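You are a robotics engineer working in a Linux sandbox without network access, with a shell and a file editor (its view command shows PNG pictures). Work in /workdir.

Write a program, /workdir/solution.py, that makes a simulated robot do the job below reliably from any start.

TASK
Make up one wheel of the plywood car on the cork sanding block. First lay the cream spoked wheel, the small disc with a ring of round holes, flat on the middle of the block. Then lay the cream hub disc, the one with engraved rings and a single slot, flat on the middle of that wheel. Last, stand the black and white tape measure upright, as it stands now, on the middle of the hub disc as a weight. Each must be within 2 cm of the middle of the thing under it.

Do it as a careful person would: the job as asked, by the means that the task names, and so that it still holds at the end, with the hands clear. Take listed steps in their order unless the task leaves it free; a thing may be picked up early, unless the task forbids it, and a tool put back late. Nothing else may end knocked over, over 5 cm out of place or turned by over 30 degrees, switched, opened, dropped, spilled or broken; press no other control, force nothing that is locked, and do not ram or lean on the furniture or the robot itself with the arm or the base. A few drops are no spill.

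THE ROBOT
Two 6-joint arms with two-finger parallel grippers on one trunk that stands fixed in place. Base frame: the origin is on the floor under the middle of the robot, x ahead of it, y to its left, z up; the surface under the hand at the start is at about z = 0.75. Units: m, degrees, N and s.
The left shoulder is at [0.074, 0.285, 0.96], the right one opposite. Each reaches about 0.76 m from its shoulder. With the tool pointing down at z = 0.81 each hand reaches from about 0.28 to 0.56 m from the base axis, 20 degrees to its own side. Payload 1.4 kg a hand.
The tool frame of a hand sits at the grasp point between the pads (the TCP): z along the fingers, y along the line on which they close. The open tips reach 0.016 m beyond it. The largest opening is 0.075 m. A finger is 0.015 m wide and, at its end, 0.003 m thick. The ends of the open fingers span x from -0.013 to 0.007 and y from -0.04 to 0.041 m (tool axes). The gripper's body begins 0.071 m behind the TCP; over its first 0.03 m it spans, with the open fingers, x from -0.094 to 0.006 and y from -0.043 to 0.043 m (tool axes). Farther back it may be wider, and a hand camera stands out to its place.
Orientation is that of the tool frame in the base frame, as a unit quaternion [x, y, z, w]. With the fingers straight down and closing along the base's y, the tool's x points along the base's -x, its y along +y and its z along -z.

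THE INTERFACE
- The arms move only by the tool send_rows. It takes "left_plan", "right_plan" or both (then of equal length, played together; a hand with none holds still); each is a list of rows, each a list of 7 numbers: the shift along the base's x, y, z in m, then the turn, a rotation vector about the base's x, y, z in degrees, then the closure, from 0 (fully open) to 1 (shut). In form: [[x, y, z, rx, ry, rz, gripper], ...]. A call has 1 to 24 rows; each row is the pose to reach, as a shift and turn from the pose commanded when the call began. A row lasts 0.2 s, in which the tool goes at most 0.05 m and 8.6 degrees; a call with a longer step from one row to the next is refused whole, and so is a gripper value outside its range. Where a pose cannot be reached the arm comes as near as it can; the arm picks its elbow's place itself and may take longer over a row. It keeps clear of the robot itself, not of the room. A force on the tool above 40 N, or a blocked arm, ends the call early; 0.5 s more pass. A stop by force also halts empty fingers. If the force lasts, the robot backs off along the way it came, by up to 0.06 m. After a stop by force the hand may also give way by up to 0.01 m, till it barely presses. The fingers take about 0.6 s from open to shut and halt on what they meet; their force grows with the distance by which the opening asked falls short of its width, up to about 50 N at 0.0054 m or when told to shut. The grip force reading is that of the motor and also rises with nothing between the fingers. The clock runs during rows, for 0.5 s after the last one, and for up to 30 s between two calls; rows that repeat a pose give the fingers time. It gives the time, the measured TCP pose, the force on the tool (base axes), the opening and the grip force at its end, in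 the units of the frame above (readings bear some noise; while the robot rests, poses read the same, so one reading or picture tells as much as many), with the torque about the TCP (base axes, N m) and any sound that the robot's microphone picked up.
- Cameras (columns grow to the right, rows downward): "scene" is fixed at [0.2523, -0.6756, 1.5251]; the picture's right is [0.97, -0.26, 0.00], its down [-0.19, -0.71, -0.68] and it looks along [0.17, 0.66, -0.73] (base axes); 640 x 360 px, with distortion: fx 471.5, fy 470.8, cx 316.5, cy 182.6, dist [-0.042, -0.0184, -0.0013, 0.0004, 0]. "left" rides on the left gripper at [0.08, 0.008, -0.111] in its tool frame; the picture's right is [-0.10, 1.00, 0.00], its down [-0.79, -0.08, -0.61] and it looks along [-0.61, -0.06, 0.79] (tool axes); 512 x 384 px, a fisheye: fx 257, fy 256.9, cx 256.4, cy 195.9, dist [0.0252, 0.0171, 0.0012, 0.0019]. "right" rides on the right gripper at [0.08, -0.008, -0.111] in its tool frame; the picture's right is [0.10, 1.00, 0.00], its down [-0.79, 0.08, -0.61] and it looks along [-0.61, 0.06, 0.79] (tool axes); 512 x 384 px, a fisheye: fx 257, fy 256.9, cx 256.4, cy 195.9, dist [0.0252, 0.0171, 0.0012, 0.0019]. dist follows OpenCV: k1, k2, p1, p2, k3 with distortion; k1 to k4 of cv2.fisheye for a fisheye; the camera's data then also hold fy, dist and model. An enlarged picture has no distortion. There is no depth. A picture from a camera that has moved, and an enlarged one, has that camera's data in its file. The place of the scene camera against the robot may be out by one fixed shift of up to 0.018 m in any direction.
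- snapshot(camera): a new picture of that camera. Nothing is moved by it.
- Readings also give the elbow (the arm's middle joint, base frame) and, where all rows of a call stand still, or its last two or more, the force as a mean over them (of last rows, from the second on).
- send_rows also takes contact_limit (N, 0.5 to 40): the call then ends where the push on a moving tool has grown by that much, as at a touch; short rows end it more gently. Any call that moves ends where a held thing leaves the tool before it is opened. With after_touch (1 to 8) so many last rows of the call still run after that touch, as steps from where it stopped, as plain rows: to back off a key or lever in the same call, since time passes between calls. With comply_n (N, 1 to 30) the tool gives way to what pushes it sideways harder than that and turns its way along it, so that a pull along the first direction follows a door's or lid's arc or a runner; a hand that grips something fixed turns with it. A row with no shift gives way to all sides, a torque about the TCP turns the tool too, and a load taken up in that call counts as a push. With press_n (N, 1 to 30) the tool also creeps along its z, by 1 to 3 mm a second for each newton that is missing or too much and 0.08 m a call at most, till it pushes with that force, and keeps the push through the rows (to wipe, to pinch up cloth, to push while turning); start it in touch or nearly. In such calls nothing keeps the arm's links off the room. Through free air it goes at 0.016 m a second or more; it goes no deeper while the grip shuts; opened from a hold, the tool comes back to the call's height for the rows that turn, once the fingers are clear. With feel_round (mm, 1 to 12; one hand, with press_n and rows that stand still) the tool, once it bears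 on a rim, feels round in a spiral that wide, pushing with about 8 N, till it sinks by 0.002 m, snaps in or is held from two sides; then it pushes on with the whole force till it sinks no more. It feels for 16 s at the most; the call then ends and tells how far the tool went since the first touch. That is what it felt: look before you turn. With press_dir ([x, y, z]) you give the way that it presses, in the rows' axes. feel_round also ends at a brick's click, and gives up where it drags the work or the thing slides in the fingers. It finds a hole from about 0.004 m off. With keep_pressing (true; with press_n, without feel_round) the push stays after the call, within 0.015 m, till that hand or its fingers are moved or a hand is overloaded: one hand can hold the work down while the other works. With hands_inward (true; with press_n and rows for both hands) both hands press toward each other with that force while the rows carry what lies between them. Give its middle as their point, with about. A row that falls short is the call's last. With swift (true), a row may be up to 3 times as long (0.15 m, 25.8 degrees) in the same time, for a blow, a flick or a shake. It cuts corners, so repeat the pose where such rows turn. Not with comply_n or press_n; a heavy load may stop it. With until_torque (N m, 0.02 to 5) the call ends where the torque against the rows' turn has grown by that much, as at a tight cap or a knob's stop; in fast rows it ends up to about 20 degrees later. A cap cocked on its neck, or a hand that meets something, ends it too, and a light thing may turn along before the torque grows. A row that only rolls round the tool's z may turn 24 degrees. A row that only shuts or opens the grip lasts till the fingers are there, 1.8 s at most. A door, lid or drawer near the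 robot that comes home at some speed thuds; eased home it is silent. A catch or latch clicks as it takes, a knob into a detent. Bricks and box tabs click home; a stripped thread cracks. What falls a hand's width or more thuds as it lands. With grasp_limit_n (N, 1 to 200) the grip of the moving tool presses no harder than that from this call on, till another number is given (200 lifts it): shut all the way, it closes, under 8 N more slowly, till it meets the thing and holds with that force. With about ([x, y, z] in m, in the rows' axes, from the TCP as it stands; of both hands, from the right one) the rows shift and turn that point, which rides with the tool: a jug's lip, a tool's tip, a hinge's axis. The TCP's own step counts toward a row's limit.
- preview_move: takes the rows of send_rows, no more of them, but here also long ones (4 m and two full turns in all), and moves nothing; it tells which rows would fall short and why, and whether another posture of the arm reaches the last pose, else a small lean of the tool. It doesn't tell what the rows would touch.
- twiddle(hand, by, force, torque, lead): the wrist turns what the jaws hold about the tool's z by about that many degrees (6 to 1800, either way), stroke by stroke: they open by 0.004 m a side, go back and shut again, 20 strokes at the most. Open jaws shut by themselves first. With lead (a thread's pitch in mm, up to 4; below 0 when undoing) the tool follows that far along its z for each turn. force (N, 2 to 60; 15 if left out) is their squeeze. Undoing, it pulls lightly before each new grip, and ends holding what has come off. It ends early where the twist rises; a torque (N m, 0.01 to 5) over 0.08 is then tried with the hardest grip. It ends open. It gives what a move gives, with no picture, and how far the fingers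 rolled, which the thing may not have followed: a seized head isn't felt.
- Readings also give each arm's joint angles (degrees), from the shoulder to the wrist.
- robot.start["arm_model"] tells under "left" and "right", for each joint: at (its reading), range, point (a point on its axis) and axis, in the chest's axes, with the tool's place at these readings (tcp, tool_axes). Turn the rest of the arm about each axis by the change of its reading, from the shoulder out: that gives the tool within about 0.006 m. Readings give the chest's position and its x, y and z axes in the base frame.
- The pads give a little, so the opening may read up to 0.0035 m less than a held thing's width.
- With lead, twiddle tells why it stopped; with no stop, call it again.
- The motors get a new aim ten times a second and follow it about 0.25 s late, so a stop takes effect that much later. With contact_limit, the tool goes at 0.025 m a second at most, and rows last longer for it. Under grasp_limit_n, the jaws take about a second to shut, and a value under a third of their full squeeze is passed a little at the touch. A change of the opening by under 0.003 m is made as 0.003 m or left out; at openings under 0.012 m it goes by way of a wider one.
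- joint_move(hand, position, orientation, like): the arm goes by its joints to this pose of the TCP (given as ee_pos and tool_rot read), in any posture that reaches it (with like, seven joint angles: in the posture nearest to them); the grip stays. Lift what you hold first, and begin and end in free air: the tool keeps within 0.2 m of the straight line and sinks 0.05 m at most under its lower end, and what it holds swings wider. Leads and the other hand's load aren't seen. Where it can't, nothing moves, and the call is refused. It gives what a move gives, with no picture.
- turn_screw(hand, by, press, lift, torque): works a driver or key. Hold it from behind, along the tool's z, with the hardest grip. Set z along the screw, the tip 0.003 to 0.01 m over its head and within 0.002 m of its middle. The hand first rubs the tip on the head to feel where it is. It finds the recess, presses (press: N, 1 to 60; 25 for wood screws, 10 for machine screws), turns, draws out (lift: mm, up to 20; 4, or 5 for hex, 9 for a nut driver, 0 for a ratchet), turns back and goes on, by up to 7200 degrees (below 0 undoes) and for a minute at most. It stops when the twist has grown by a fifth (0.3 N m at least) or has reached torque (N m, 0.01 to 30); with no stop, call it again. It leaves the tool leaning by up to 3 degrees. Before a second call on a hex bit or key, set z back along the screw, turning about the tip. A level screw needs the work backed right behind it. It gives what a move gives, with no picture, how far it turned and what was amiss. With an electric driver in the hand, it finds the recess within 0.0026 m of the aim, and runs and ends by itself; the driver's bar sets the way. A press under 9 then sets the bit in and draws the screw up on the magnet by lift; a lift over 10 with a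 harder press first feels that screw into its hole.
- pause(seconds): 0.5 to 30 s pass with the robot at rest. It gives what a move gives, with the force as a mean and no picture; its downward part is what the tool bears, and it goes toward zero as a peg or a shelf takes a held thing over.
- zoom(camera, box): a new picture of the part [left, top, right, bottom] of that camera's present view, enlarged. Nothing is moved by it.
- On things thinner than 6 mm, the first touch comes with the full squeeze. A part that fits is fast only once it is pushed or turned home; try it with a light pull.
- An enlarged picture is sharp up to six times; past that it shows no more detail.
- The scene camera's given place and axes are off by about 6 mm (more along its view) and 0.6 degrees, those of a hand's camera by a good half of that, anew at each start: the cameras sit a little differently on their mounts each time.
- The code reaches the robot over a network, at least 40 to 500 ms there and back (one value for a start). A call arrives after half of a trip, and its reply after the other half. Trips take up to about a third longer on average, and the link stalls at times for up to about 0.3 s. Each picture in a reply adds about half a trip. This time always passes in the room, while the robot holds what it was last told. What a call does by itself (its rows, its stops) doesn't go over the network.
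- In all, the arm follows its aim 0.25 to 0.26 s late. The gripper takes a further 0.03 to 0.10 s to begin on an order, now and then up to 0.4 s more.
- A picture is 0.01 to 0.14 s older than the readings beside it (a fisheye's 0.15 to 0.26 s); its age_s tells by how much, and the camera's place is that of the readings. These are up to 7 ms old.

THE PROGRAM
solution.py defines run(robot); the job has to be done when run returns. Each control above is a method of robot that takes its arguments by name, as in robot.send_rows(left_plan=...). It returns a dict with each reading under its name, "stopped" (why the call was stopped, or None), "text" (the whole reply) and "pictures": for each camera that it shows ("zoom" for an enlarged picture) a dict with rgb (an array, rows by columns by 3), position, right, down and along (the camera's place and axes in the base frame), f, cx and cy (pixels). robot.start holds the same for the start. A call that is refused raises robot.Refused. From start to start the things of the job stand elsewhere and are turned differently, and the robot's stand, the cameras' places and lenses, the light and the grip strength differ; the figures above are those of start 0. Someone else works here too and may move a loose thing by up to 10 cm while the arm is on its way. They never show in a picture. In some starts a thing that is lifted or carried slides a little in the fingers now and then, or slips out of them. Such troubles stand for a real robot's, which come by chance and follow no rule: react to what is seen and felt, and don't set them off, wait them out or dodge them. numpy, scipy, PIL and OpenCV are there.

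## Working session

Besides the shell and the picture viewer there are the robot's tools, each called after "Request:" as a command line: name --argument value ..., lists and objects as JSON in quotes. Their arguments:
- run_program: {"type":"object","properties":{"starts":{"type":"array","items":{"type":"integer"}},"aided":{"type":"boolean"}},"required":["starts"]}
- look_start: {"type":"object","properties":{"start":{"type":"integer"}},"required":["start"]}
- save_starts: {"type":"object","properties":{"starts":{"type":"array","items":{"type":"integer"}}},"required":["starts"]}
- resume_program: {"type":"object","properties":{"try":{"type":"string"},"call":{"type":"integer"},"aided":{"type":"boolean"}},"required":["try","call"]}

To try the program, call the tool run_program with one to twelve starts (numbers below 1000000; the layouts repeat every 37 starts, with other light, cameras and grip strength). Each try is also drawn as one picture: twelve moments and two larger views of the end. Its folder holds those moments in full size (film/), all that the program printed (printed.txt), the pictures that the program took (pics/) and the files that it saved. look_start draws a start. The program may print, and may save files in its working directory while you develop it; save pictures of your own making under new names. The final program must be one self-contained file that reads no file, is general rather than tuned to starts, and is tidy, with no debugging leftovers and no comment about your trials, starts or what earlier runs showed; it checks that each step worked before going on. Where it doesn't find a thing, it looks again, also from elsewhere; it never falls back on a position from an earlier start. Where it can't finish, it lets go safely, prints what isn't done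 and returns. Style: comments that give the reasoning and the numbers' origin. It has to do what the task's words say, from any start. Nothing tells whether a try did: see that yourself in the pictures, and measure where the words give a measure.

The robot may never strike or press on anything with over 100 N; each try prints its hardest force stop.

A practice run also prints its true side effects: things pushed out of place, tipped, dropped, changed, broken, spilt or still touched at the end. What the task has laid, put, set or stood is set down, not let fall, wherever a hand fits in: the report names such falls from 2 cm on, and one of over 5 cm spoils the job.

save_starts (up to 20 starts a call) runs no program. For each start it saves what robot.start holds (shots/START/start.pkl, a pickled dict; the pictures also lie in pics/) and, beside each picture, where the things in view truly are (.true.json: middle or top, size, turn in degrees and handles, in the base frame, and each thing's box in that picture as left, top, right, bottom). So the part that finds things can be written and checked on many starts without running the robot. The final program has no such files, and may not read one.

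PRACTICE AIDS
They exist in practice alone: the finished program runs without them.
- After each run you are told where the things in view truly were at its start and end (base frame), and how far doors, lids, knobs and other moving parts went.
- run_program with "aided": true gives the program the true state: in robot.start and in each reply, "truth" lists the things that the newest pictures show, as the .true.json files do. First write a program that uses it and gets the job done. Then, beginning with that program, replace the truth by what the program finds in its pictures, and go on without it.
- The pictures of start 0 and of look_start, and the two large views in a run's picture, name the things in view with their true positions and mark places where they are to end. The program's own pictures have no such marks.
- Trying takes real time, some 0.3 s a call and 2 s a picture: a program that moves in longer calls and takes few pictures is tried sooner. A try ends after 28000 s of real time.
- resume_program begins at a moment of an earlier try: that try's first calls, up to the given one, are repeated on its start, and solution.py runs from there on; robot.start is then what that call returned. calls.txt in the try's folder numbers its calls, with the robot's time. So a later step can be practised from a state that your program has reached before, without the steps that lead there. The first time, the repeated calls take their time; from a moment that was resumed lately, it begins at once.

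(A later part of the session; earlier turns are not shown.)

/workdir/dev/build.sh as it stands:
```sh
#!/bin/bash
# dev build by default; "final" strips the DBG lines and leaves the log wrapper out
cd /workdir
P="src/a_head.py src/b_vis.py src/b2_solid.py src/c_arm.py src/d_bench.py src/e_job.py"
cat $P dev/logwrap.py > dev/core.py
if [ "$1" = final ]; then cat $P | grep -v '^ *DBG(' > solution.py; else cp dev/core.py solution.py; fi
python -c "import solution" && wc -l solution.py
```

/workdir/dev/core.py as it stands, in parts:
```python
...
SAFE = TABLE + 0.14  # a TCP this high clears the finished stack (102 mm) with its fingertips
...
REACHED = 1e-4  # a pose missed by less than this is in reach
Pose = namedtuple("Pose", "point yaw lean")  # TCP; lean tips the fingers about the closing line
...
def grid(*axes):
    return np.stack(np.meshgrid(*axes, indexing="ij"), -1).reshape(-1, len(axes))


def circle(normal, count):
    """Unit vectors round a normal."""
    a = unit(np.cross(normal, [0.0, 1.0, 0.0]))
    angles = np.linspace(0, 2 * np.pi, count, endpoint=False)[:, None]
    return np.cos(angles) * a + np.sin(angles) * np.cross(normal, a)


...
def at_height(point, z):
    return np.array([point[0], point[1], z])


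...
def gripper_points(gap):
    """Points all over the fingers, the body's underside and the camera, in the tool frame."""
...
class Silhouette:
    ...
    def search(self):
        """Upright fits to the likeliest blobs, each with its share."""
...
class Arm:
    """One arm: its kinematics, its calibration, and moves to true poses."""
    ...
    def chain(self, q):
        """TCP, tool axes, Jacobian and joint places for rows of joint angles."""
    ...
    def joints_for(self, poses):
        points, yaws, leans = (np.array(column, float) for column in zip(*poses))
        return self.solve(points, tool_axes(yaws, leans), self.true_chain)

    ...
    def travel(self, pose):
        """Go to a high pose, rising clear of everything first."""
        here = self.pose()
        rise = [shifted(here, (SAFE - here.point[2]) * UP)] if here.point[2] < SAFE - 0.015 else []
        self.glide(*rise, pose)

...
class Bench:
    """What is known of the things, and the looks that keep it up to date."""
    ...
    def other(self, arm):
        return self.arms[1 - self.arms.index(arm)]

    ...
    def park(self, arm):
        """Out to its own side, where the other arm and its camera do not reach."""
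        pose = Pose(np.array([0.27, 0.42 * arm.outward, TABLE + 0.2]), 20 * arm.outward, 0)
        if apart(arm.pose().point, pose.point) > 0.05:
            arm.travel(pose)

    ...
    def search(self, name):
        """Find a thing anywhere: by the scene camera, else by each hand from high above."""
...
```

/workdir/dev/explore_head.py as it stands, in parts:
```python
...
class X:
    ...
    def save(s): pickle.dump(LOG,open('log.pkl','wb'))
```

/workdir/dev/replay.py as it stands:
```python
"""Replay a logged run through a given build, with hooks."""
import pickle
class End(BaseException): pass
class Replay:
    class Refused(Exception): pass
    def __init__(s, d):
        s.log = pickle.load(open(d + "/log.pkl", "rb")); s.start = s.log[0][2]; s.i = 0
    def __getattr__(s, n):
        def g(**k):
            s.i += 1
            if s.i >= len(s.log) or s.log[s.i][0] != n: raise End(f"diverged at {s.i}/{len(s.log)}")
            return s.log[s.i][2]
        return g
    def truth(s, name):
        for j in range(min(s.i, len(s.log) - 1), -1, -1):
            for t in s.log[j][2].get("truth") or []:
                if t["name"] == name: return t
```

```bash
cd /workdir && python - <<'EOF'
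import pickle
log = pickle.load(open("runs/024_start236/log.pkl", "rb"))
for i in (301,302,306,307):
    n,k,r=log[i]
    print(i, r['text'][:1200]); print([k for k in r if k not in ('pictures','text')]); print('---')
EOF
python - <<'EOF'
import pickle, glob, re, collections
c=collections.Counter()
for f in sorted(glob.glob('/workdir/runs/02*/log.pkl')):
    try: log=pickle.load(open(f,'rb'))
    except Exception as e: print(f,e); continue
    for i,(n,k,r) in enumerate(log):
        if n=='send_rows':
            t=r['text'].split('\n')[0]
            if re.search('short|near|clear|itself', r['text']):
                c[f]+=1
                if c[f]<3: print(f,i,t[:300])
EOF
```

```text
301 time_s: 412.4
left_ee_pos: [0.2824, 0.4251, 0.95]
left_tool_rot: [-0.193, 0.981, -0.028, 0.022]
left_ft_force: [-1.1, 0.3, -0.1]
left_ft_torque: [0.05, 0.0, 0.03]
left_gripper_width: 0.075
left_grip_force: 0.0
left_joint angles: [-30.5, 5.0, 0.0, 106.1, 67.6, 86.1, -8.2]
left_elbow: [0.0967, 0.3221, 1.2229]
right_ee_pos: [0.2774, -0.1053, 0.8873]
right_tool_rot: [0.184, 0.937, -0.047, 0.293]
right_ft_force: [-0.8, -3.3, 0.1]
right_ft_torque: [0.05, 0.03, 0.03]
right_gripper_width: 0.0451
right_grip_force: 0.1
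right_joint angles: [52.7, 0.6, 0.0, 127.1, 40.8, 122.8, 71.5]
right_elbow: [0.0739, -0.2821, 1.2239]
right joints allow a turn about the tool's z of: [40.0, -200.0]
chest position: [0.0, -0.0001, 0.9601]
chest axes: [[1.0, 0.0, 0.0], [0.0, 1.0, 0.0], [0.0, 0.0, 1.0]]
['stopped', 'time_s', 'left_ee_pos', 'left_tool_rot', 'left_ft_force', 'left_ft_torque', 'left_gripper_width', 'left_grip_force', 'left_joint angles', 'left_elbow', 'right_ee_pos', 'right_tool_rot', 'right_ft_force', 'right_ft_torque', 'right_gripper_width', 'right_grip_force', 'right_joint angles', 'right_elbow', "right joints allow a turn about the tool's z of", 'chest position', 'chest axes', 'truth']
---
302 time_s: 414.1
left_ee_pos: [0.2824, 0.4251, 0.95]
left_tool_rot: [-0.193, 0.981, -0.028, 0.022]
left_ft_force: [-0.6, -1.2, -1.5]
left_ft_torque: [-0.01, 0.0, 0.07]
left_gripper_width: 0.075
left_grip_force: 0.0
left_joint angles: [-30.5, 5.0, 0.0, 106.0, 67.6, 86.1, -8.2]
left_elbow: [0.0967, 0.3221, 1.2229]
right_ee_pos: [0.278, -0.1048, 0.8276]
right_tool_rot: [0.187, 0.936, -0.046, 0.293]
right_ft_force: [0.0, 0.6, 1.3]
right_ft_torque: [0.0, 0.05, 0.04]
right_gripper_width: 0.0451
right_grip_force: 0.1
right_joint angles: [52.7, 8.3, 0.0, 134.6, 25.7, 122.8, 72.0]
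right_elbow: [0.095, -0.254, 1.221]
right hand out of reach, approached as far as the arm can: row 5 (row 5: the arm would meet the robot's body; short by 0.008 m and 0.0 degrees)
right joints allow a turn about the tool's z of: [40.0, -140.0]
chest position: [0.0, -0.0001, 0.9601]
chest axes: [[1.0, 0.0, 0.0], [0.0, 1.0, 0.0], [0.0, 0.0, 1.0]]
['stopped', 'time_s', 'left_ee_pos', 'left_tool_rot', 'left_ft_force', 'left_ft_torque', 'left_gripper_width', 'left_grip_force', 'left_joint angles', 'left_elbow', 'right_ee_pos', 'right_tool_rot', 'right_ft_force', 'right_ft_torque', 'right_gripper_width', 'right_grip_force', 'right_joint angles', 'right_elbow', 'right hand out of reach, approached as far as the arm can', "right joints allow a turn about the tool's z of", 'chest position', 'chest axes', 'truth']
---
306 time_s: 417.7
left_ee_pos: [0.2824, 0.4251, 0.95]
left_tool_rot: [-0.193, 0.981, -0.028, 0.022]
left_ft_force: [-0.1, -1.2, -0.8]
left_ft_torque: [0.05, 0.01, 0.06]
left_gripper_width: 0.075
left_grip_force: 0.1
left_joint angles: [-30.5, 5.0, 0.0, 106.0, 67.6, 86.1, -8.2]
left_elbow: [0.0967, 0.3221, 1.2229]
right_ee_pos: [0.278, -0.1045, 0.8273]
right_tool_rot: [0.188, 0.936, -0.044, 0.294]
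right_ft_force: [1.0, 0.4, 2.1]
right_ft_torque: [-0.01, 0.02, -0.02]
right_gripper_width: 0.0451
right_grip_force: 0.1
right_joint angles: [52.7, 8.2, 0.0, 134.8, 25.4, 122.7, 72.0]
right_elbow: [0.095, -0.254, 1.221]
right hand out of reach, approached as far as the arm can: row 5 (row 5: the arm would meet the robot's body; short by 0.011 m and 0.0 degrees)
right joints allow a turn about the tool's z of: [40.0, -140.0]
chest position: [0.0, -0.0001, 0.9601]
chest axes: [[1.0, 0.0, 0.0], [0.0, 1.0, 0.0], [0.0, 0.0, 1.0]]
['stopped', 'time_s', 'left_ee_pos', 'left_tool_rot', 'left_ft_force', 'left_ft_torque', 'left_gripper_width', 'left_grip_force', 'left_joint angles', 'left_elbow', 'right_ee_pos', 'right_tool_rot', 'right_ft_force', 'right_ft_torque', 'right_gripper_width', 'right_grip_force', 'right_joint angles', 'right_elbow', 'right hand out of reach, approached as far as the arm can', "right joints allow a turn about the tool's z of", 'chest position', 'chest axes', 'truth']
---
307 time_s: 418.6
left_ee_pos: [0.2824, 0.4251, 0.95]
left_tool_rot: [-0.193, 0.981, -0.028, 0.022]
left_ft_force: [-1.2, -0.6, -0.3]
left_ft_torque: [0.0, -0.03, 0.05]
left_gripper_width: 0.075
left_grip_force: 0.2
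left_joint angles: [-30.5, 5.0, 0.0, 106.0, 67.6, 86.1, -8.2]
left_elbow: [0.0967, 0.3221, 1.2229]
right_ee_pos: [0.2779, -0.1046, 0.8273]
right_tool_rot: [0.188, 0.936, -0.044, 0.294]
right_ft_force: [-0.2, -0.7, 2.2]
right_ft_torque: [-0.03, 0.03, -0.02]
right_gripper_width: 0.0451
right_grip_force: 0.1
right_joint angles: [52.7, 8.2, 0.0, 134.8, 25.4, 122.7, 72.0]
right_elbow: [0.095, -0.254, 1.221]
right hand out of reach, approached as far as the arm can: row 1 (row 1: the arm would meet the robot's body; short by 0.024 m and 0.0 degrees)
right joints allow a turn about the tool's z of: [40.0, -140.0]
chest position: [0.0, -0.0001, 0.9601]
chest axes: [[1.0, 0.0, 0.0], [0.0, 1.0, 0.0], [0.0, 0.0, 1.0]]
['stopped', 'time_s', 'left_ee_pos', 'left_tool_rot', 'left_ft_force', 'left_ft_torque', 'left_gripper_width', 'left_grip_force', 'left_joint angles', 'left_elbow', 'right_ee_pos', 'right_tool_rot', 'right_ft_force', 'right_ft_torque', 'right_gripper_width', 'right_grip_force', 'right_joint angles', 'right_elbow', 'right hand out of reach, approached as far as the arm can', "right joints allow a turn about the tool's z of", 'chest position', 'chest axes', 'truth']
---
/workdir/runs/024_start236/log.pkl 302 time_s: 414.1
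/workdir/runs/024_start236/log.pkl 306 time_s: 417.7
/workdir/runs/024_start240/log.pkl 249 time_s: 333.7
```

```bash
cd /workdir && python - <<'EOF'
import pickle, glob, re, collections
for f in sorted(glob.glob('/workdir/runs/*/log.pkl')):
    try: log=pickle.load(open(f,'rb'))
    except Exception as e: print(f,e); continue
    c=0
    for i,(n,k,r) in enumerate(log):
        if n=='send_rows':
            for key in r:
                if 'reach' in key:
                    c+=1
                    side=key.split()[0]
                    if c<3: print(f.split('/')[-2],i,len(k[side+'_plan']),key[:5],r[key], r[side+'_ee_pos'], r[side+'_joint angles'])
EOF
sed -n '/\[2[34][0-9]\]/p;/\[25[0-9]\]/p' runs/024_start240/out.txt; cat dev/logwrap.py
```

```text
003_start0 18 2 right row 2 (row 2: joint 4 at its end (1 is at the shoulder); short by 0.011 m and 0.0 degrees) [0.5365, -0.3084, 0.8361] [-0.9, 73.8, 0.0, 20.3, 86.3, 90.2, -0.5]
024_start236 302 8 right row 5 (row 5: the arm would meet the robot's body; short by 0.008 m and 0.0 degrees) [0.278, -0.1048, 0.8276] [52.7, 8.3, 0.0, 134.6, 25.7, 122.8, 72.0]
024_start236 306 9 right row 5 (row 5: the arm would meet the robot's body; short by 0.011 m and 0.0 degrees) [0.278, -0.1045, 0.8273] [52.7, 8.2, 0.0, 134.8, 25.4, 122.7, 72.0]
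024_start240 249 3 right row 1 (row 1: the arm would meet the robot's body; short by 0.003 m and 0.0 degrees) [0.2954, -0.0551, 0.7697] [45.2, 27.3, 0.0, 122.3, 17.9, 99.1, 46.6]
[230] disc right hub disc raw [298.1 -61.3 754.8] 0.37 cal [298.2 -61.2 754.5] 0.34 True
[231] disc right spoked wheel raw [386.7 -85.7 782. ] 0.23 cal [386.7 -85.7 782.1] 0.21 True
[231]  review 1 [ 1.2 -1.5 15.6] tilt 0.2 cream 0
[234] solid right sanding block [386.4 -81.7 765. ] 130 0.78
[234] solid right tape measure [374.7  21.3 783.8] 6 0.62
[235] disc right hub disc raw [298.5 -59.7 754.4] 0.17 cal [298.6 -59.9 754.2] 0.16 True
[235]  grip right 2.4 [297.5 -59.9 768.2] 0 15
[240] disc right hub disc raw [299.6 -61.2 753. ] 0.17 cal [299.6 -61.2 753. ] 0.13 True
[251]   touch miss along, across, up [0.5 0.5 1.4] tool [ 3.7 -0.5 16.5] roll 0.13 F [-0.7, -0.7, 2.7]
[252]   width 0.0294
[252]  put [385.4 -81.7 800.4] 0 1.1
[252]   routes [6.5 2.  2.1 3.1 3.9 4.9]
[254]   held hub disc moved [0.2 0.1 0.1] at [298.2 -61.2 806.9] tilt 0.2 0.0294 False
[257] solid right sanding block [386.4 -86.6 765. ] -48 0.67
[257] solid right tape measure [373.5  16.1 783.8] -170 0.57
[258] disc right spoked wheel raw [387.6 -87.5 781.5] 0.01 cal [387.6 -87.5 781.7] 0.02 True
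[259]   held hub disc moved [ 0.2 -0.2 -0.3] at [ 384.6 -136.3  808.2] tilt 0.1 0.0294 False


# ==== DEV ONLY
import pickle as _pickle, traceback as _tb, contextlib as _cl
_L = None
def DBG(*a):
    print(f"[{len(_L.log) - 1 if _L else ''}]", *a)
class _Log:
    def __init__(s, robot):
        s._r = robot; s.start = robot.start; s.Refused = robot.Refused; s.log = [("start", {}, robot.start)]
    def __getattr__(s, n):
        f = getattr(s._r, n)
        def g(**k):
            r = f(**k); s.log.append((n, k, r)); return r
        return g
_run = run
def run(robot):
    global _L
    np.set_printoptions(precision=1, suppress=True, linewidth=200, legacy="1.25")
    _L = L = _Log(robot)
    with open("out.txt", "w") as o, _cl.redirect_stdout(o):
        try:
            _run(L)
        except Exception:
            print("CRASH", _tb.format_exc())
        finally:
            _pickle.dump(L.log, open("log.pkl", "wb"))
    print("\n".join(l[:150] for l in open("out.txt").read().splitlines() if not l.startswith("[") and " is in its place" not in l)[-500:])
```

```bash
cd /workdir && bash dev/build.sh && cat > dev/probe_body.py <<'EOF'

# ==== DEV ONLY: probe the body guard
def run(robot):
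    import pickle
    np.set_printoptions(precision=3, suppress=True, linewidth=200)
    b = Bench(robot)
    rng = np.random.default_rng(0)
    out = []
    for arm in b.arms[::-1]:
        b.park(b.other(arm))
        arm.travel(Pose(np.array([0.36, 0.15 * arm.outward, SAFE]), 0, 0))
        p0, r0, _, _ = arm.chain(arm.q_aim[None])
        n = 0
        while n < 350:
            pose = Pose(np.array([rng.uniform(0.2, 0.36), rng.uniform(-0.15, 0.35) * arm.outward, rng.choice([0.766, 0.8, 0.89])]), rng.uniform(-130, 130), rng.uniform(0, 40))
            q, miss = arm.joints_for([pose])
            if miss[0] > REACHED: continue
            n += 1
            path = [pose._replace(point=at_height(pose.point, 0.93)), pose]
            qs, _ = arm.joints_for(path)
            p, r, _, _ = arm.chain(qs)
            rows = np.c_[p - p0[0], Rotation.from_matrix(r @ r0[0].T).as_rotvec(degrees=True), np.full(2, 0.4)]
            try:
                rep = robot.preview_move(**{arm.side + "_plan": rows.tolist()})
            except robot.Refused as e:
                rep = {"text": "REFUSED " + str(e)}
            out.append((arm.side, tuple(pose), q[0], {k: v for k, v in rep.items() if k != "pictures"}))
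    pickle.dump(out, open("probe.pkl", "wb"))
    for o in out[:4]: print(o[1], o[3])
EOF
cat dev/core.py dev/probe_body.py > solution.py
```

```text
1419 solution.py
```

Request:
run_program --starts '[0]' --aided true

```text
start 0: the program ran to its end; ended at 167 s after 704 calls; force stops 0; side effects: none; picture: runs/025_start0/film.png
truly, at the start (base frame, m): spoked wheel middle [0.54, -0.309, 0.751], turned 173.0 degrees; sanding block middle [0.428, -0.167, 0.765], turned -4.0 degrees; hub disc middle [0.488, -0.092, 0.751], turned 38.0 degrees; tape measure middle [0.489, 0.024, 0.783], turned 0.0 degrees; side panel middle [0.635, 0.04, 0.807], turned 18.0 degrees; dashboard middle [0.616, -0.009, 0.751], turned -109.0 degrees; windscreen frame middle [0.635, 0.068, 0.789], turned 108.0 degrees; side panel middle [0.63, 0.056, 0.757], turned 18.0 degrees; steering wheel middle [0.638, 0.054, 0.771], turned 108.0 degrees; display base middle [0.555, -0.655, 0.756], turned -90.0 degrees; console rib middle [0.64, -0.01, 0.751], turned -99.0 degrees; wing mirror middle [0.616, 0.139, 0.751], turned 40.0 degrees; bulkhead middle [0.658, 0.048, 0.78], turned 108.0 degrees
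truly, at the end (base frame, m): spoked wheel middle [0.54, -0.309, 0.751], turned 173.0 degrees; sanding block middle [0.428, -0.167, 0.765], turned -4.0 degrees; hub disc middle [0.488, -0.092, 0.751], turned 38.0 degrees; tape measure middle [0.489, 0.024, 0.783], turned 0.0 degrees; wing mirror middle [0.616, 0.139, 0.751], turned 40.0 degrees; side panel middle [0.635, 0.04, 0.807], turned 18.0 degrees; windscreen frame middle [0.635, 0.068, 0.789], turned 108.0 degrees; side panel middle [0.63, 0.056, 0.757], turned 18.0 degrees; steering wheel middle [0.638, 0.054, 0.771], turned 108.0 degrees; spent plywood sheet middle [0.62, 0.275, 0.751], turned 7.0 degrees; dashboard middle [0.616, -0.009, 0.751], turned -109.0 degrees; bulkhead middle [0.658, 0.048, 0.78], turned 108.0 degrees; console rib middle [0.64, -0.01, 0.751], turned -99.0 degrees; belly plate middle [0.672, 0.123, 0.751], turned -78.0 degrees; boot lid middle [0.679, 0.129, 0.757], turned -74.0 degrees; bonnet middle [0.678, 0.118, 0.76], turned -89.0 degrees
: the arm would meet the robot's body; short by 0.064 m and 0.0 degrees; no clear posture reaches the last pose from here; it does with the tool turned by [-10.0, 6.0, -10.0] degrees about the base axes)", 'truth': [{'name': 'spoked wheel', 'centre': [0.54, -0.309, 0.751], 'size': [0.031, 0.031, 0.003], 'yaw': 173.0, 'tilt': 0, 'foot_top_z': [0.75, 0.753]}, {'name': 'sanding block', 'centre': [0.428, -0.167, 0.765], 'size': [0.11, 0.062, 0.03], 'yaw': -4.0, 'tilt': 0, 'foot_top_z': [0.75, 0.78]}, {'name': 'hub disc', 'centre': [0.488, -0.092, 0.751], 'size': [0.03, 0.03, 0.003], 'yaw': 38.0, 'tilt': 0, 'foot_top_z': [0.75, 0.753]}, {'name': 'tape measure', 'centre': [0.489, 0.024, 0.783], 'size': [0.072, 0.032, 0.067], 'yaw': 0.0, 'tilt': 1,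 'foot_top_z': [0.75, 0.817]}, {'name': 'seat side', 'centre': [0.642, -0.126, 0.751], 'size': [0.051, 0.027, 0.003], 'yaw': -68.0, 'tilt': 0, 'foot_top_z': [0.75, 0.753]}, {'name': 'floor plate', 'centre': [0.647, -0.149, 0.754], 'size': [0.056, 0.026, 0.003], 'yaw': -123.0, 'tilt': 0, 'foot_top_z': [0.753, 0.756]}, {'name': 'dashboard', 'centre': [0.616, -0.009, 0.751], 'size': [0.043, 0.019, 0.003], 'yaw': -109.0, 'tilt': 0, 'foot_top_z': [0.75, 0.753]}, {'name': 'wing mirror', 'centre': [0.655, -0.09, 0.751], 'size': [0.015, 0.013, 0.003], 'yaw': -116.0, 'tilt': 0, 'foot_top_z': [0.75, 0.753]}, {'name': 'console rib', 'centre': [0.64, -0.01, 0.751], 'size': [0.052, 0.029, 0.003], 'yaw': -99.0, 'tilt': 0, 'foot_top_z': [0.75, 0.753]}, {'name': 'axle bar', 'centre': [0.63, -0.3, 0.751], 'size': [0.065, 0.013, 0.003], 'yaw': -90.0, 'tilt': 0, 'foot_top_z': [0.75, 0.753]}, {'name': 'side panel', 'centre': [0.635, 0.04, 0.807], 'size': [0.155, 0.037, 0.003], 'yaw': 18.0, 'tilt': 19, 'foot_top_z': [0.8, 0.815]}, {'name': 'axle bar', 'centre': [0.674, -0.052, 0.751], 'size': [0.065, 0.013, 0.003], 'yaw': -102.0, 'tilt': 0, 'foot_top_z': [0.75, 0.753]}, {'name': 'side panel', 'centre': [0.63, 0.056, 0.757], 'size': [0.155, 0.037, 0.003], 'yaw': 18.0, 'tilt': 19, 'foot_top_z': [0.75, 0.765]}, {'name': 'steering wheel', 'centre': [0.638, 0.054, 0.771], 'size': [0.016, 0.016, 0.003], 'yaw': 108.0, 'tilt': 90, 'foot_top_z': [0.761, 0.782]}, {'name': 'seat side', 'centre': [0.69, -0.082, 0.751], 'size': [0.051, 0.027, 0.003], 'yaw': -135.0, 'tilt': 0, 'foot_top_z': [0.75, 0.753]}, {'name': 'windscreen frame', 'centre': [0.635, 0.068, 0.789], 'size': [0.072, 0.039, 0.003], 'yaw': 108.0, 'tilt': 77, 'foot_top_z': [0.75, 0.828]}]}
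```

```bash
cd /workdir && cat > tmp/body.py <<'EOF'
import pickle, sys, re, collections, numpy as np, importlib.util
spec=importlib.util.spec_from_file_location('s','/workdir/dev/core.py'); s=importlib.util.module_from_spec(spec); spec.loader.exec_module(s)
np.set_printoptions(precision=3, suppress=True, linewidth=200)
out=pickle.load(open('runs/025_start0/probe.pkl','rb'))
class R: start=pickle.load(open('runs/024_start236/log.pkl','rb'))[0][2]
arms={k:s.Arm(R,k) for k in('left','right')}
c=collections.Counter()
seen=set()
for side,pose,q,rep in out:
    t=re.sub(r'-?[\d.]+','#',rep['text'])
    c[t]+=1
    if t not in seen: seen.add(t); print({k:v for k,v in rep.items() if k!='truth'})
for t,n in c.most_common(): print(n,t[:250])
import matplotlib; matplotlib.use('Agg'); import matplotlib.pyplot as plt
fig,ax=plt.subplots(2,3,figsize=(18,11))
for i,side in enumerate(('left','right')):
    O=[o for o in out if o[0]==side]
    q=np.array([o[2] for o in O]); bad=np.array(["robot's body" in o[3]['text'] for o in O])
    oth=np.array(["short by" in o[3]['text'] for o in O])&~bad
    p,r,J,piv=arms[side].chain(q)
    for j,P in enumerate((piv[:,3],piv[:,4],piv[:,5])):
        ax[i,j].scatter(P[~bad,0],P[~bad,1],c='g',s=10); ax[i,j].scatter(P[bad,0],P[bad,1],c='r',s=10); ax[i,j].scatter(P[oth,0],P[oth,1],c='b',s=20); ax[i,j].set_aspect('equal'); ax[i,j].grid()
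    print(side, arms[side].pivots, arms[side].tcp)
plt.tight_layout(); plt.savefig('tmp/body.png',dpi=70)
EOF
python tmp/body.py 2>&1 | cut -c1-700
```

```text
{'stopped': None, 'text': 'every row is in reach', 'every row is in reach': ''}
{'stopped': None, 'text': "right hand would fall short: row 2 (row 2: the arm would meet the robot's body; short by 0.064 m and 0.0 degrees; no clear posture reaches the last pose from here; it does with the tool turned by [-10.0, 6.0, -10.0] degrees about the base axes)", 'right hand would fall short': "row 2 (row 2: the arm would meet the robot's body; short by 0.064 m and 0.0 degrees; no clear posture reaches the last pose from here; it does with the tool turned by [-10.0, 6.0, -10.0] degrees about the base axes)"}
{'stopped': None, 'text': "right hand would fall short: row 2 (row 2: the arm would meet the robot's body; short by 0.081 m and 0.0 degrees; no clear posture reaches the last pose from here)", 'right hand would fall short': "row 2 (row 2: the arm would meet the robot's body; short by 0.081 m and 0.0 degrees; no clear posture reaches the last pose from here)"}
{'stopped': None, 'text': "right hand would fall short: row 1, 2 (row 1: the arm would meet the robot's body; short by 0.026 m and 6.0 degrees; no clear posture reaches the last pose from here; it does with the tool turned by [-24.0, -8.0, -16.0] degrees about the base axes)", 'right hand would fall short': "row 1, 2 (row 1: the arm would meet the robot's body; short by 0.026 m and 6.0 degrees; no clear posture reaches the last pose from here; it does with the tool turned by [-24.0, -8.0, -16.0] degrees about the base axes)"}
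{'stopped': None, 'text': "left hand would fall short: row 2 (row 2: the arm would meet the robot's body; short by 0.037 m and 0.0 degrees; no clear posture reaches the last pose from here; it does with the tool turned by [-4.0, 14.0, -3.0] degrees about the base axes)", 'left hand would fall short': "row 2 (row 2: the arm would meet the robot's body; short by 0.037 m and 0.0 degrees; no clear posture reaches the last pose from here; it does with the tool turned by [-4.0, 14.0, -3.0] degrees about the base axes)"}
{'stopped': None, 'text': "left hand would fall short: row 2 (row 2: the arm would meet the robot's body; short by 0.017 m and 0.0 degrees; another posture of the arm reaches the last pose)", 'left hand would fall short': "row 2 (row 2: the arm would meet the robot's body; short by 0.017 m and 0.0 degrees; another posture of the arm reaches the last pose)"}
{'stopped': None, 'text': "left hand would fall short: row 1, 2 (row 1: the arm would meet the robot's body; short by 0.043 m and 8.0 degrees; no clear posture reaches the last pose from here; it does with the tool turned by [-24.0, 11.0, -14.0] degrees about the base axes)", 'left hand would fall short': "row 1, 2 (row 1: the arm would meet the robot's body; short by 0.043 m and 8.0 degrees; no clear posture reaches the last pose from here; it does with the tool turned by [-24.0, 11.0, -14.0] degrees about the base axes)"}
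{'stopped': None, 'text': "left hand would fall short: row 2 (row 2: the arm would meet the robot's body; short by 0.069 m and 0.0 degrees; no clear posture reaches the last pose from here)", 'left hand would fall short': "row 2 (row 2: the arm would meet the robot's body; short by 0.069 m and 0.0 degrees; no clear posture reaches the last pose from here)"}
565 every row is in reach
66 left hand would fall short: row # (row #: the arm would meet the robot's body; short by # m and # degrees; no clear posture reaches the last pose from here; it does with the tool turned by [#, #, #] degrees about the base axes)
59 right hand would fall short: row # (row #: the arm would meet the robot's body; short by # m and # degrees; no clear posture reaches the last pose from here; it does with the tool turned by [#, #, #] degrees about the base axes)
4 right hand would fall short: row # (row #: the arm would meet the robot's body; short by # m and # degrees; no clear posture reaches the last pose from here)
3 right hand would fall short: row #, # (row #: the arm would meet the robot's body; short by # m and # degrees; no clear posture reaches the last pose from here; it does with the tool turned by [#, #, #] degrees about the base axes)
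1 left hand would fall short: row # (row #: the arm would meet the robot's body; short by # m and # degrees; another posture of the arm reaches the last pose)
1 left hand would fall short: row #, # (row #: the arm would meet the robot's body; short by # m and # degrees; no clear posture reaches the last pose from here; it does with the tool turned by [#, #, #] degrees about the base axes)
1 left hand would fall short: row # (row #: the arm would meet the robot's body; short by # m and # degrees; no clear posture reaches the last pose from here)
Traceback (most recent call last):
  File "/workdir/tmp/body.py", line 14, in <module>
    import matplotlib; matplotlib.use('Agg'); import matplotlib.pyplot as plt
    ^^^^^^^^^^^^^^^^^
ModuleNotFoundError: No module named 'matplotlib'
```

```bash
cd /workdir && cat > tmp/body.py <<'EOF'
import pickle, sys, re, collections, numpy as np, importlib.util, cv2
spec=importlib.util.spec_from_file_location('s','/workdir/dev/core.py'); s=importlib.util.module_from_spec(spec); spec.loader.exec_module(s)
np.set_printoptions(precision=3, suppress=True, linewidth=200)
out=pickle.load(open('runs/025_start0/probe.pkl','rb'))
class R: start=pickle.load(open('runs/024_start236/log.pkl','rb'))[0][2]
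arms={k:s.Arm(R,k) for k in('left','right')}
Q=[];B=[];PV=[];PP=[];RR=[]
for side in arms:
    O=[o for o in out if o[0]==side]
    q=np.array([o[2] for o in O]); bad=np.array(["robot's body" in o[3]['text'] for o in O])
    p,r,J,piv=arms[side].chain(q)
    m=np.array([1,arms[side].outward,1])
    B.append(bad); PV.append(piv*m); PP.append(p*m); RR.append(r*m[:,None])
    print(side, arms[side].pivots, arms[side].tcp)
bad=np.concatenate(B); piv=np.concatenate(PV); p=np.concatenate(PP); r=np.concatenate(RR)
pickle.dump((bad,piv,p,r),open('tmp/body.pkl','wb'))
ims=[]
for j,(a,b) in [(3,(0,1)),(4,(0,1)),(3,(0,2)),(4,(0,2))]:
    im=np.full((700,450,3),255,np.uint8)
    f=lambda P:(int(P[a]*1000)+20,int(500-P[b]*1000) if b==1 else int(1300-P[b]*1000))
    for v in np.arange(0,0.45,0.05): cv2.line(im,(int(v*1000)+20,0),(int(v*1000)+20,700),(220,220,220)); cv2.putText(im,f'{v:.2f}',(int(v*1000)+5,690),0,0.35,(0,0,0))
    for v in range(0,700,50): cv2.line(im,(0,v),(450,v),(220,220,220)); cv2.putText(im,str(500-v if b==1 else 1300-v),(0,v),0,0.35,(0,0,0))
    for P,k in zip(piv[:,j],bad): cv2.circle(im,f(P),2,(0,0,255) if k else (0,160,0),-1)
    ims.append(im)
cv2.imwrite('tmp/body.png',np.hstack(ims))
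EOF
python tmp/body.py 2>&1 | cut -c1-700
```

```text
left [[0.06  0.3   0.919]
 [0.078 0.291 0.96 ]
 [0.112 0.273 1.221]
 [0.337 0.159 1.231]
 [0.372 0.141 1.157]
 [0.337 0.159 1.122]] [0.294 0.158 0.99 ]
right [[ 0.06  -0.3    0.919]
 [ 0.077 -0.29   0.96 ]
 [ 0.137 -0.254  1.215]
 [ 0.353 -0.125  1.209]
 [ 0.387 -0.104  1.135]
 [ 0.353 -0.125  1.099]] [ 0.31  -0.125  0.968]
```

View /workdir/tmp/body.png

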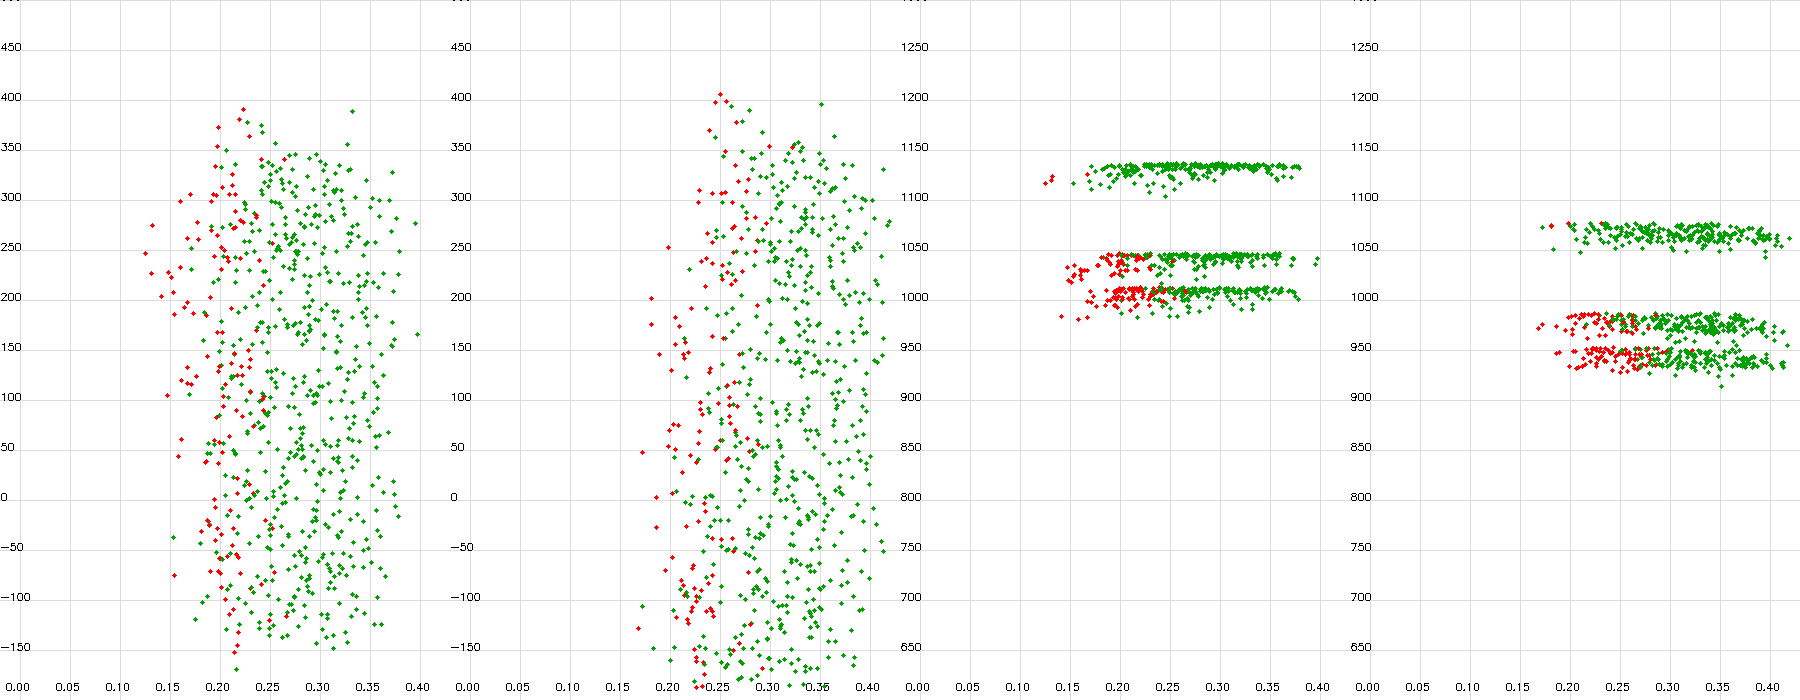

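```bash
cd /workdir && cat > tmp/body2.py <<'EOF'
import pickle, numpy as np, cv2, itertools
np.set_printoptions(precision=3, suppress=True, linewidth=200)
bad,piv,p,r=pickle.load(open('tmp/body.pkl','rb'))
ims=[]
for loc in ([0.08,0,-0.111],[0.10,0,-0.14]):
  P_=p+r@np.array(loc)
  for a,b in [(0,1),(0,2)]:
    im=np.full((700,450,3),255,np.uint8)
    f=lambda P:(int(P[a]*1000)+20,int(500-P[b]*1000) if b==1 else int(1300-P[b]*1000))
    for v in np.arange(0,0.45,0.05): cv2.line(im,(int(v*1000)+20,0),(int(v*1000)+20,700),(220,220,220)); cv2.putText(im,f'{v:.2f}',(int(v*1000)+5,690),0,0.35,(0,0,0))
    for v in range(0,700,50): cv2.line(im,(0,v),(450,v),(220,220,220)); cv2.putText(im,str(500-v if b==1 else 1300-v),(0,v),0,0.35,(0,0,0))
    for P,k in zip(P_,bad): cv2.circle(im,f(P),2,(0,0,255) if k else (0,160,0),-1)
    ims.append(im)
cv2.imwrite('tmp/body.png',np.hstack(ims))
EOF
python tmp/body2.py
```

```text
(no output)
```

View /workdir/tmp/body.png

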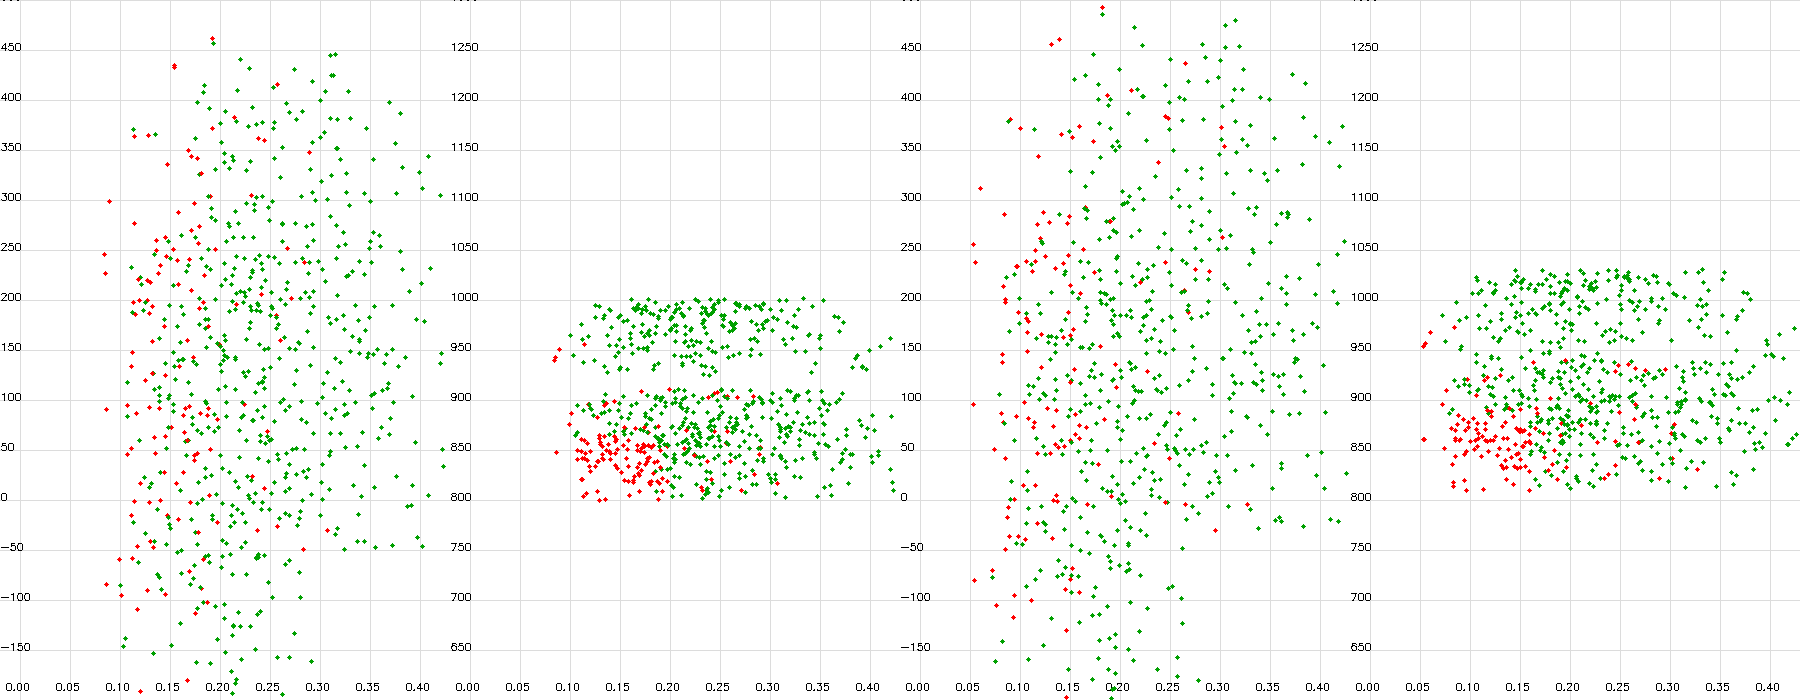

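```bash
cd /workdir && cat > tmp/body3.py <<'EOF'
import pickle, numpy as np, cv2, itertools, importlib.util
spec=importlib.util.spec_from_file_location('s','/workdir/dev/core.py'); s=importlib.util.module_from_spec(spec); spec.loader.exec_module(s)
np.set_printoptions(precision=3, suppress=True, linewidth=200)
bad,piv,p,r=pickle.load(open('tmp/body.pkl','rb'))
G=s.gripper_points(0.045)
P=p[:,None]+np.einsum('nij,kj->nki',r,G)
res=[]
for X in np.arange(0.10,0.23,0.005):
  for Z in np.arange(0.76,0.92,0.005):
    d=np.hypot(np.maximum(P[...,0]-X,0),np.maximum(P[...,2]-Z,0)).min(1)
    lo=bad&(p[:,2]<0.85)
    m=d[lo].max()
    res.append(((d[~bad]<=m).sum(),X,Z,m,(bad&(d>m)).sum()))
res.sort(); 
for x in res[:10]: print(np.array(x))
print('box rule')
res=[]
for X in np.arange(0.10,0.23,0.005):
  for Z in np.arange(0.76,0.95,0.005):
    hit=((P[...,0]<X)&(P[...,2]<Z)).any(1)
    res.append(((bad&~hit&(p[:,2]<0.85)).sum()*10+(hit&~bad).sum(),X,Z,(bad&~hit).sum(),(hit&~bad).sum()))
res.sort()
for x in res[:10]: print(np.array(x))
X,Z=res[0][1:3]
hit=((P[...,0]<X)&(P[...,2]<Z)).any(1)
for i in np.where(bad&~hit)[0]: print(p[i], 'cam',p[i]+r[i]@[0.08,0,-0.111], 'minx',P[i,:,0].min(), P[i,P[i,:,0].argmin()])
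EOF
python tmp/body3.py
```

```text
[28.     0.13   0.81   0.053  4.   ]
[28.     0.135  0.815  0.046  4.   ]
[28.     0.16   0.825  0.023  4.   ]
[30.     0.125  0.805  0.06   4.   ]
[30.     0.14   0.815  0.043  4.   ]
[30.     0.145  0.82   0.036  4.   ]
[30.     0.155  0.825  0.026  4.   ]
[30.     0.165  0.83   0.017  4.   ]
[31.     0.17   0.835  0.012  4.   ]
[33.     0.125  0.81   0.057  4.   ]
box rule
[42.    0.18  0.85  5.   32.  ]
[47.     0.185  0.85   4.    47.   ]
[48.     0.18   0.845  6.    28.   ]
[53.     0.175  0.85   7.    23.   ]
[53.     0.185  0.845  5.    43.   ]
[55.     0.18   0.855  5.    45.   ]
[55.    0.19  0.85  4.   55.  ]
[56.     0.185  0.855  4.    56.   ]
[59.    0.18  0.86  5.   49.  ]
[60.     0.175  0.855  6.    40.   ]
[0.201 0.247 0.89 ] cam [0.089 0.298 0.951] minx 0.07482249210799524 [0.075 0.283 0.931]
[0.314 0.08  0.766] cam [0.187 0.085 0.819] minx 0.181360894121027 [0.181 0.065 0.799]
[0.206 0.206 0.89 ] cam [0.085 0.245 0.94 ] minx 0.07407008901678602 [0.074 0.228 0.92 ]
[0.204 0.183 0.89 ] cam [0.085 0.226 0.942] minx 0.0735234619056486 [0.074 0.209 0.923]
[0.229 0.241 0.89 ] cam [0.114 0.277 0.955] minx 0.10109041352235076 [0.101 0.26  0.936]
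```

```bash
cd /workdir && cat > tmp/leads.py <<'EOF'
import sys, pickle, importlib.util, os, numpy as np, traceback
sys.path.insert(0,'/workdir/dev')
from replay import Replay, End
d=os.path.abspath(sys.argv[1])
spec=importlib.util.spec_from_file_location('s',d+'/solution.py'); s=importlib.util.module_from_spec(spec); spec.loader.exec_module(s)
R=Replay(d)
rec=[]
op=s.Arm.play
def play(self, aims, rest=1, **o):
    f=sys._getframe(1)
    if f.f_code.co_name=='settle':
        L=f.f_locals
        rec.append(np.r_[L['_'] if isinstance(L['_'],int) else -1, np.linalg.norm(L['now']-L['point'][0])*1000, L['turn'], np.where(np.abs(L['miss'])>np.radians(0.04),L['way']*(L['pushed']-L['goal']-L['sag'])/self.LAG,0)])
    return op(self, aims, rest, **o)
s.Arm.play=play
wd='/tmp/rp_'+os.path.basename(d); os.makedirs(wd,exist_ok=True); os.chdir(wd)
try: s.run(R)
except End as e: print(e)
np.save('/workdir/tmp/leads_'+os.path.basename(d)+'.npy',np.array(rec))
EOF
nproc; ls -d runs/02[23]_* | head -24 | xargs -P 6 -I{} sh -c 'OMP_NUM_THREADS=1 python tmp/leads.py {} >/dev/null 2>&1'
python - <<'EOF'
import numpy as np, glob
np.set_printoptions(precision=2, suppress=True, linewidth=200)
A=np.vstack([a for a in map(np.load,glob.glob('/workdir/tmp/leads_*.npy')) if len(a)])
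print(len(A)); print(np.percentile(A,[50,90,99,100],axis=0)); print(np.bincount(A[:,0].astype(int)+1))
EOF
```

```text
2
396
[[ 1.    2.19  0.35  1.    1.11  1.    1.1   1.    1.  ]
 [ 4.    4.23  0.66  1.89  1.81  3.53  3.63  4.26  2.88]
 [ 5.    6.22  1.01  2.92  2.41  5.97  7.04  8.6   4.69]
 [ 5.   12.5   1.61  3.69  2.72  7.14  8.04  9.6   5.9 ]]
[  0 125  88  73  49  34  27]
```

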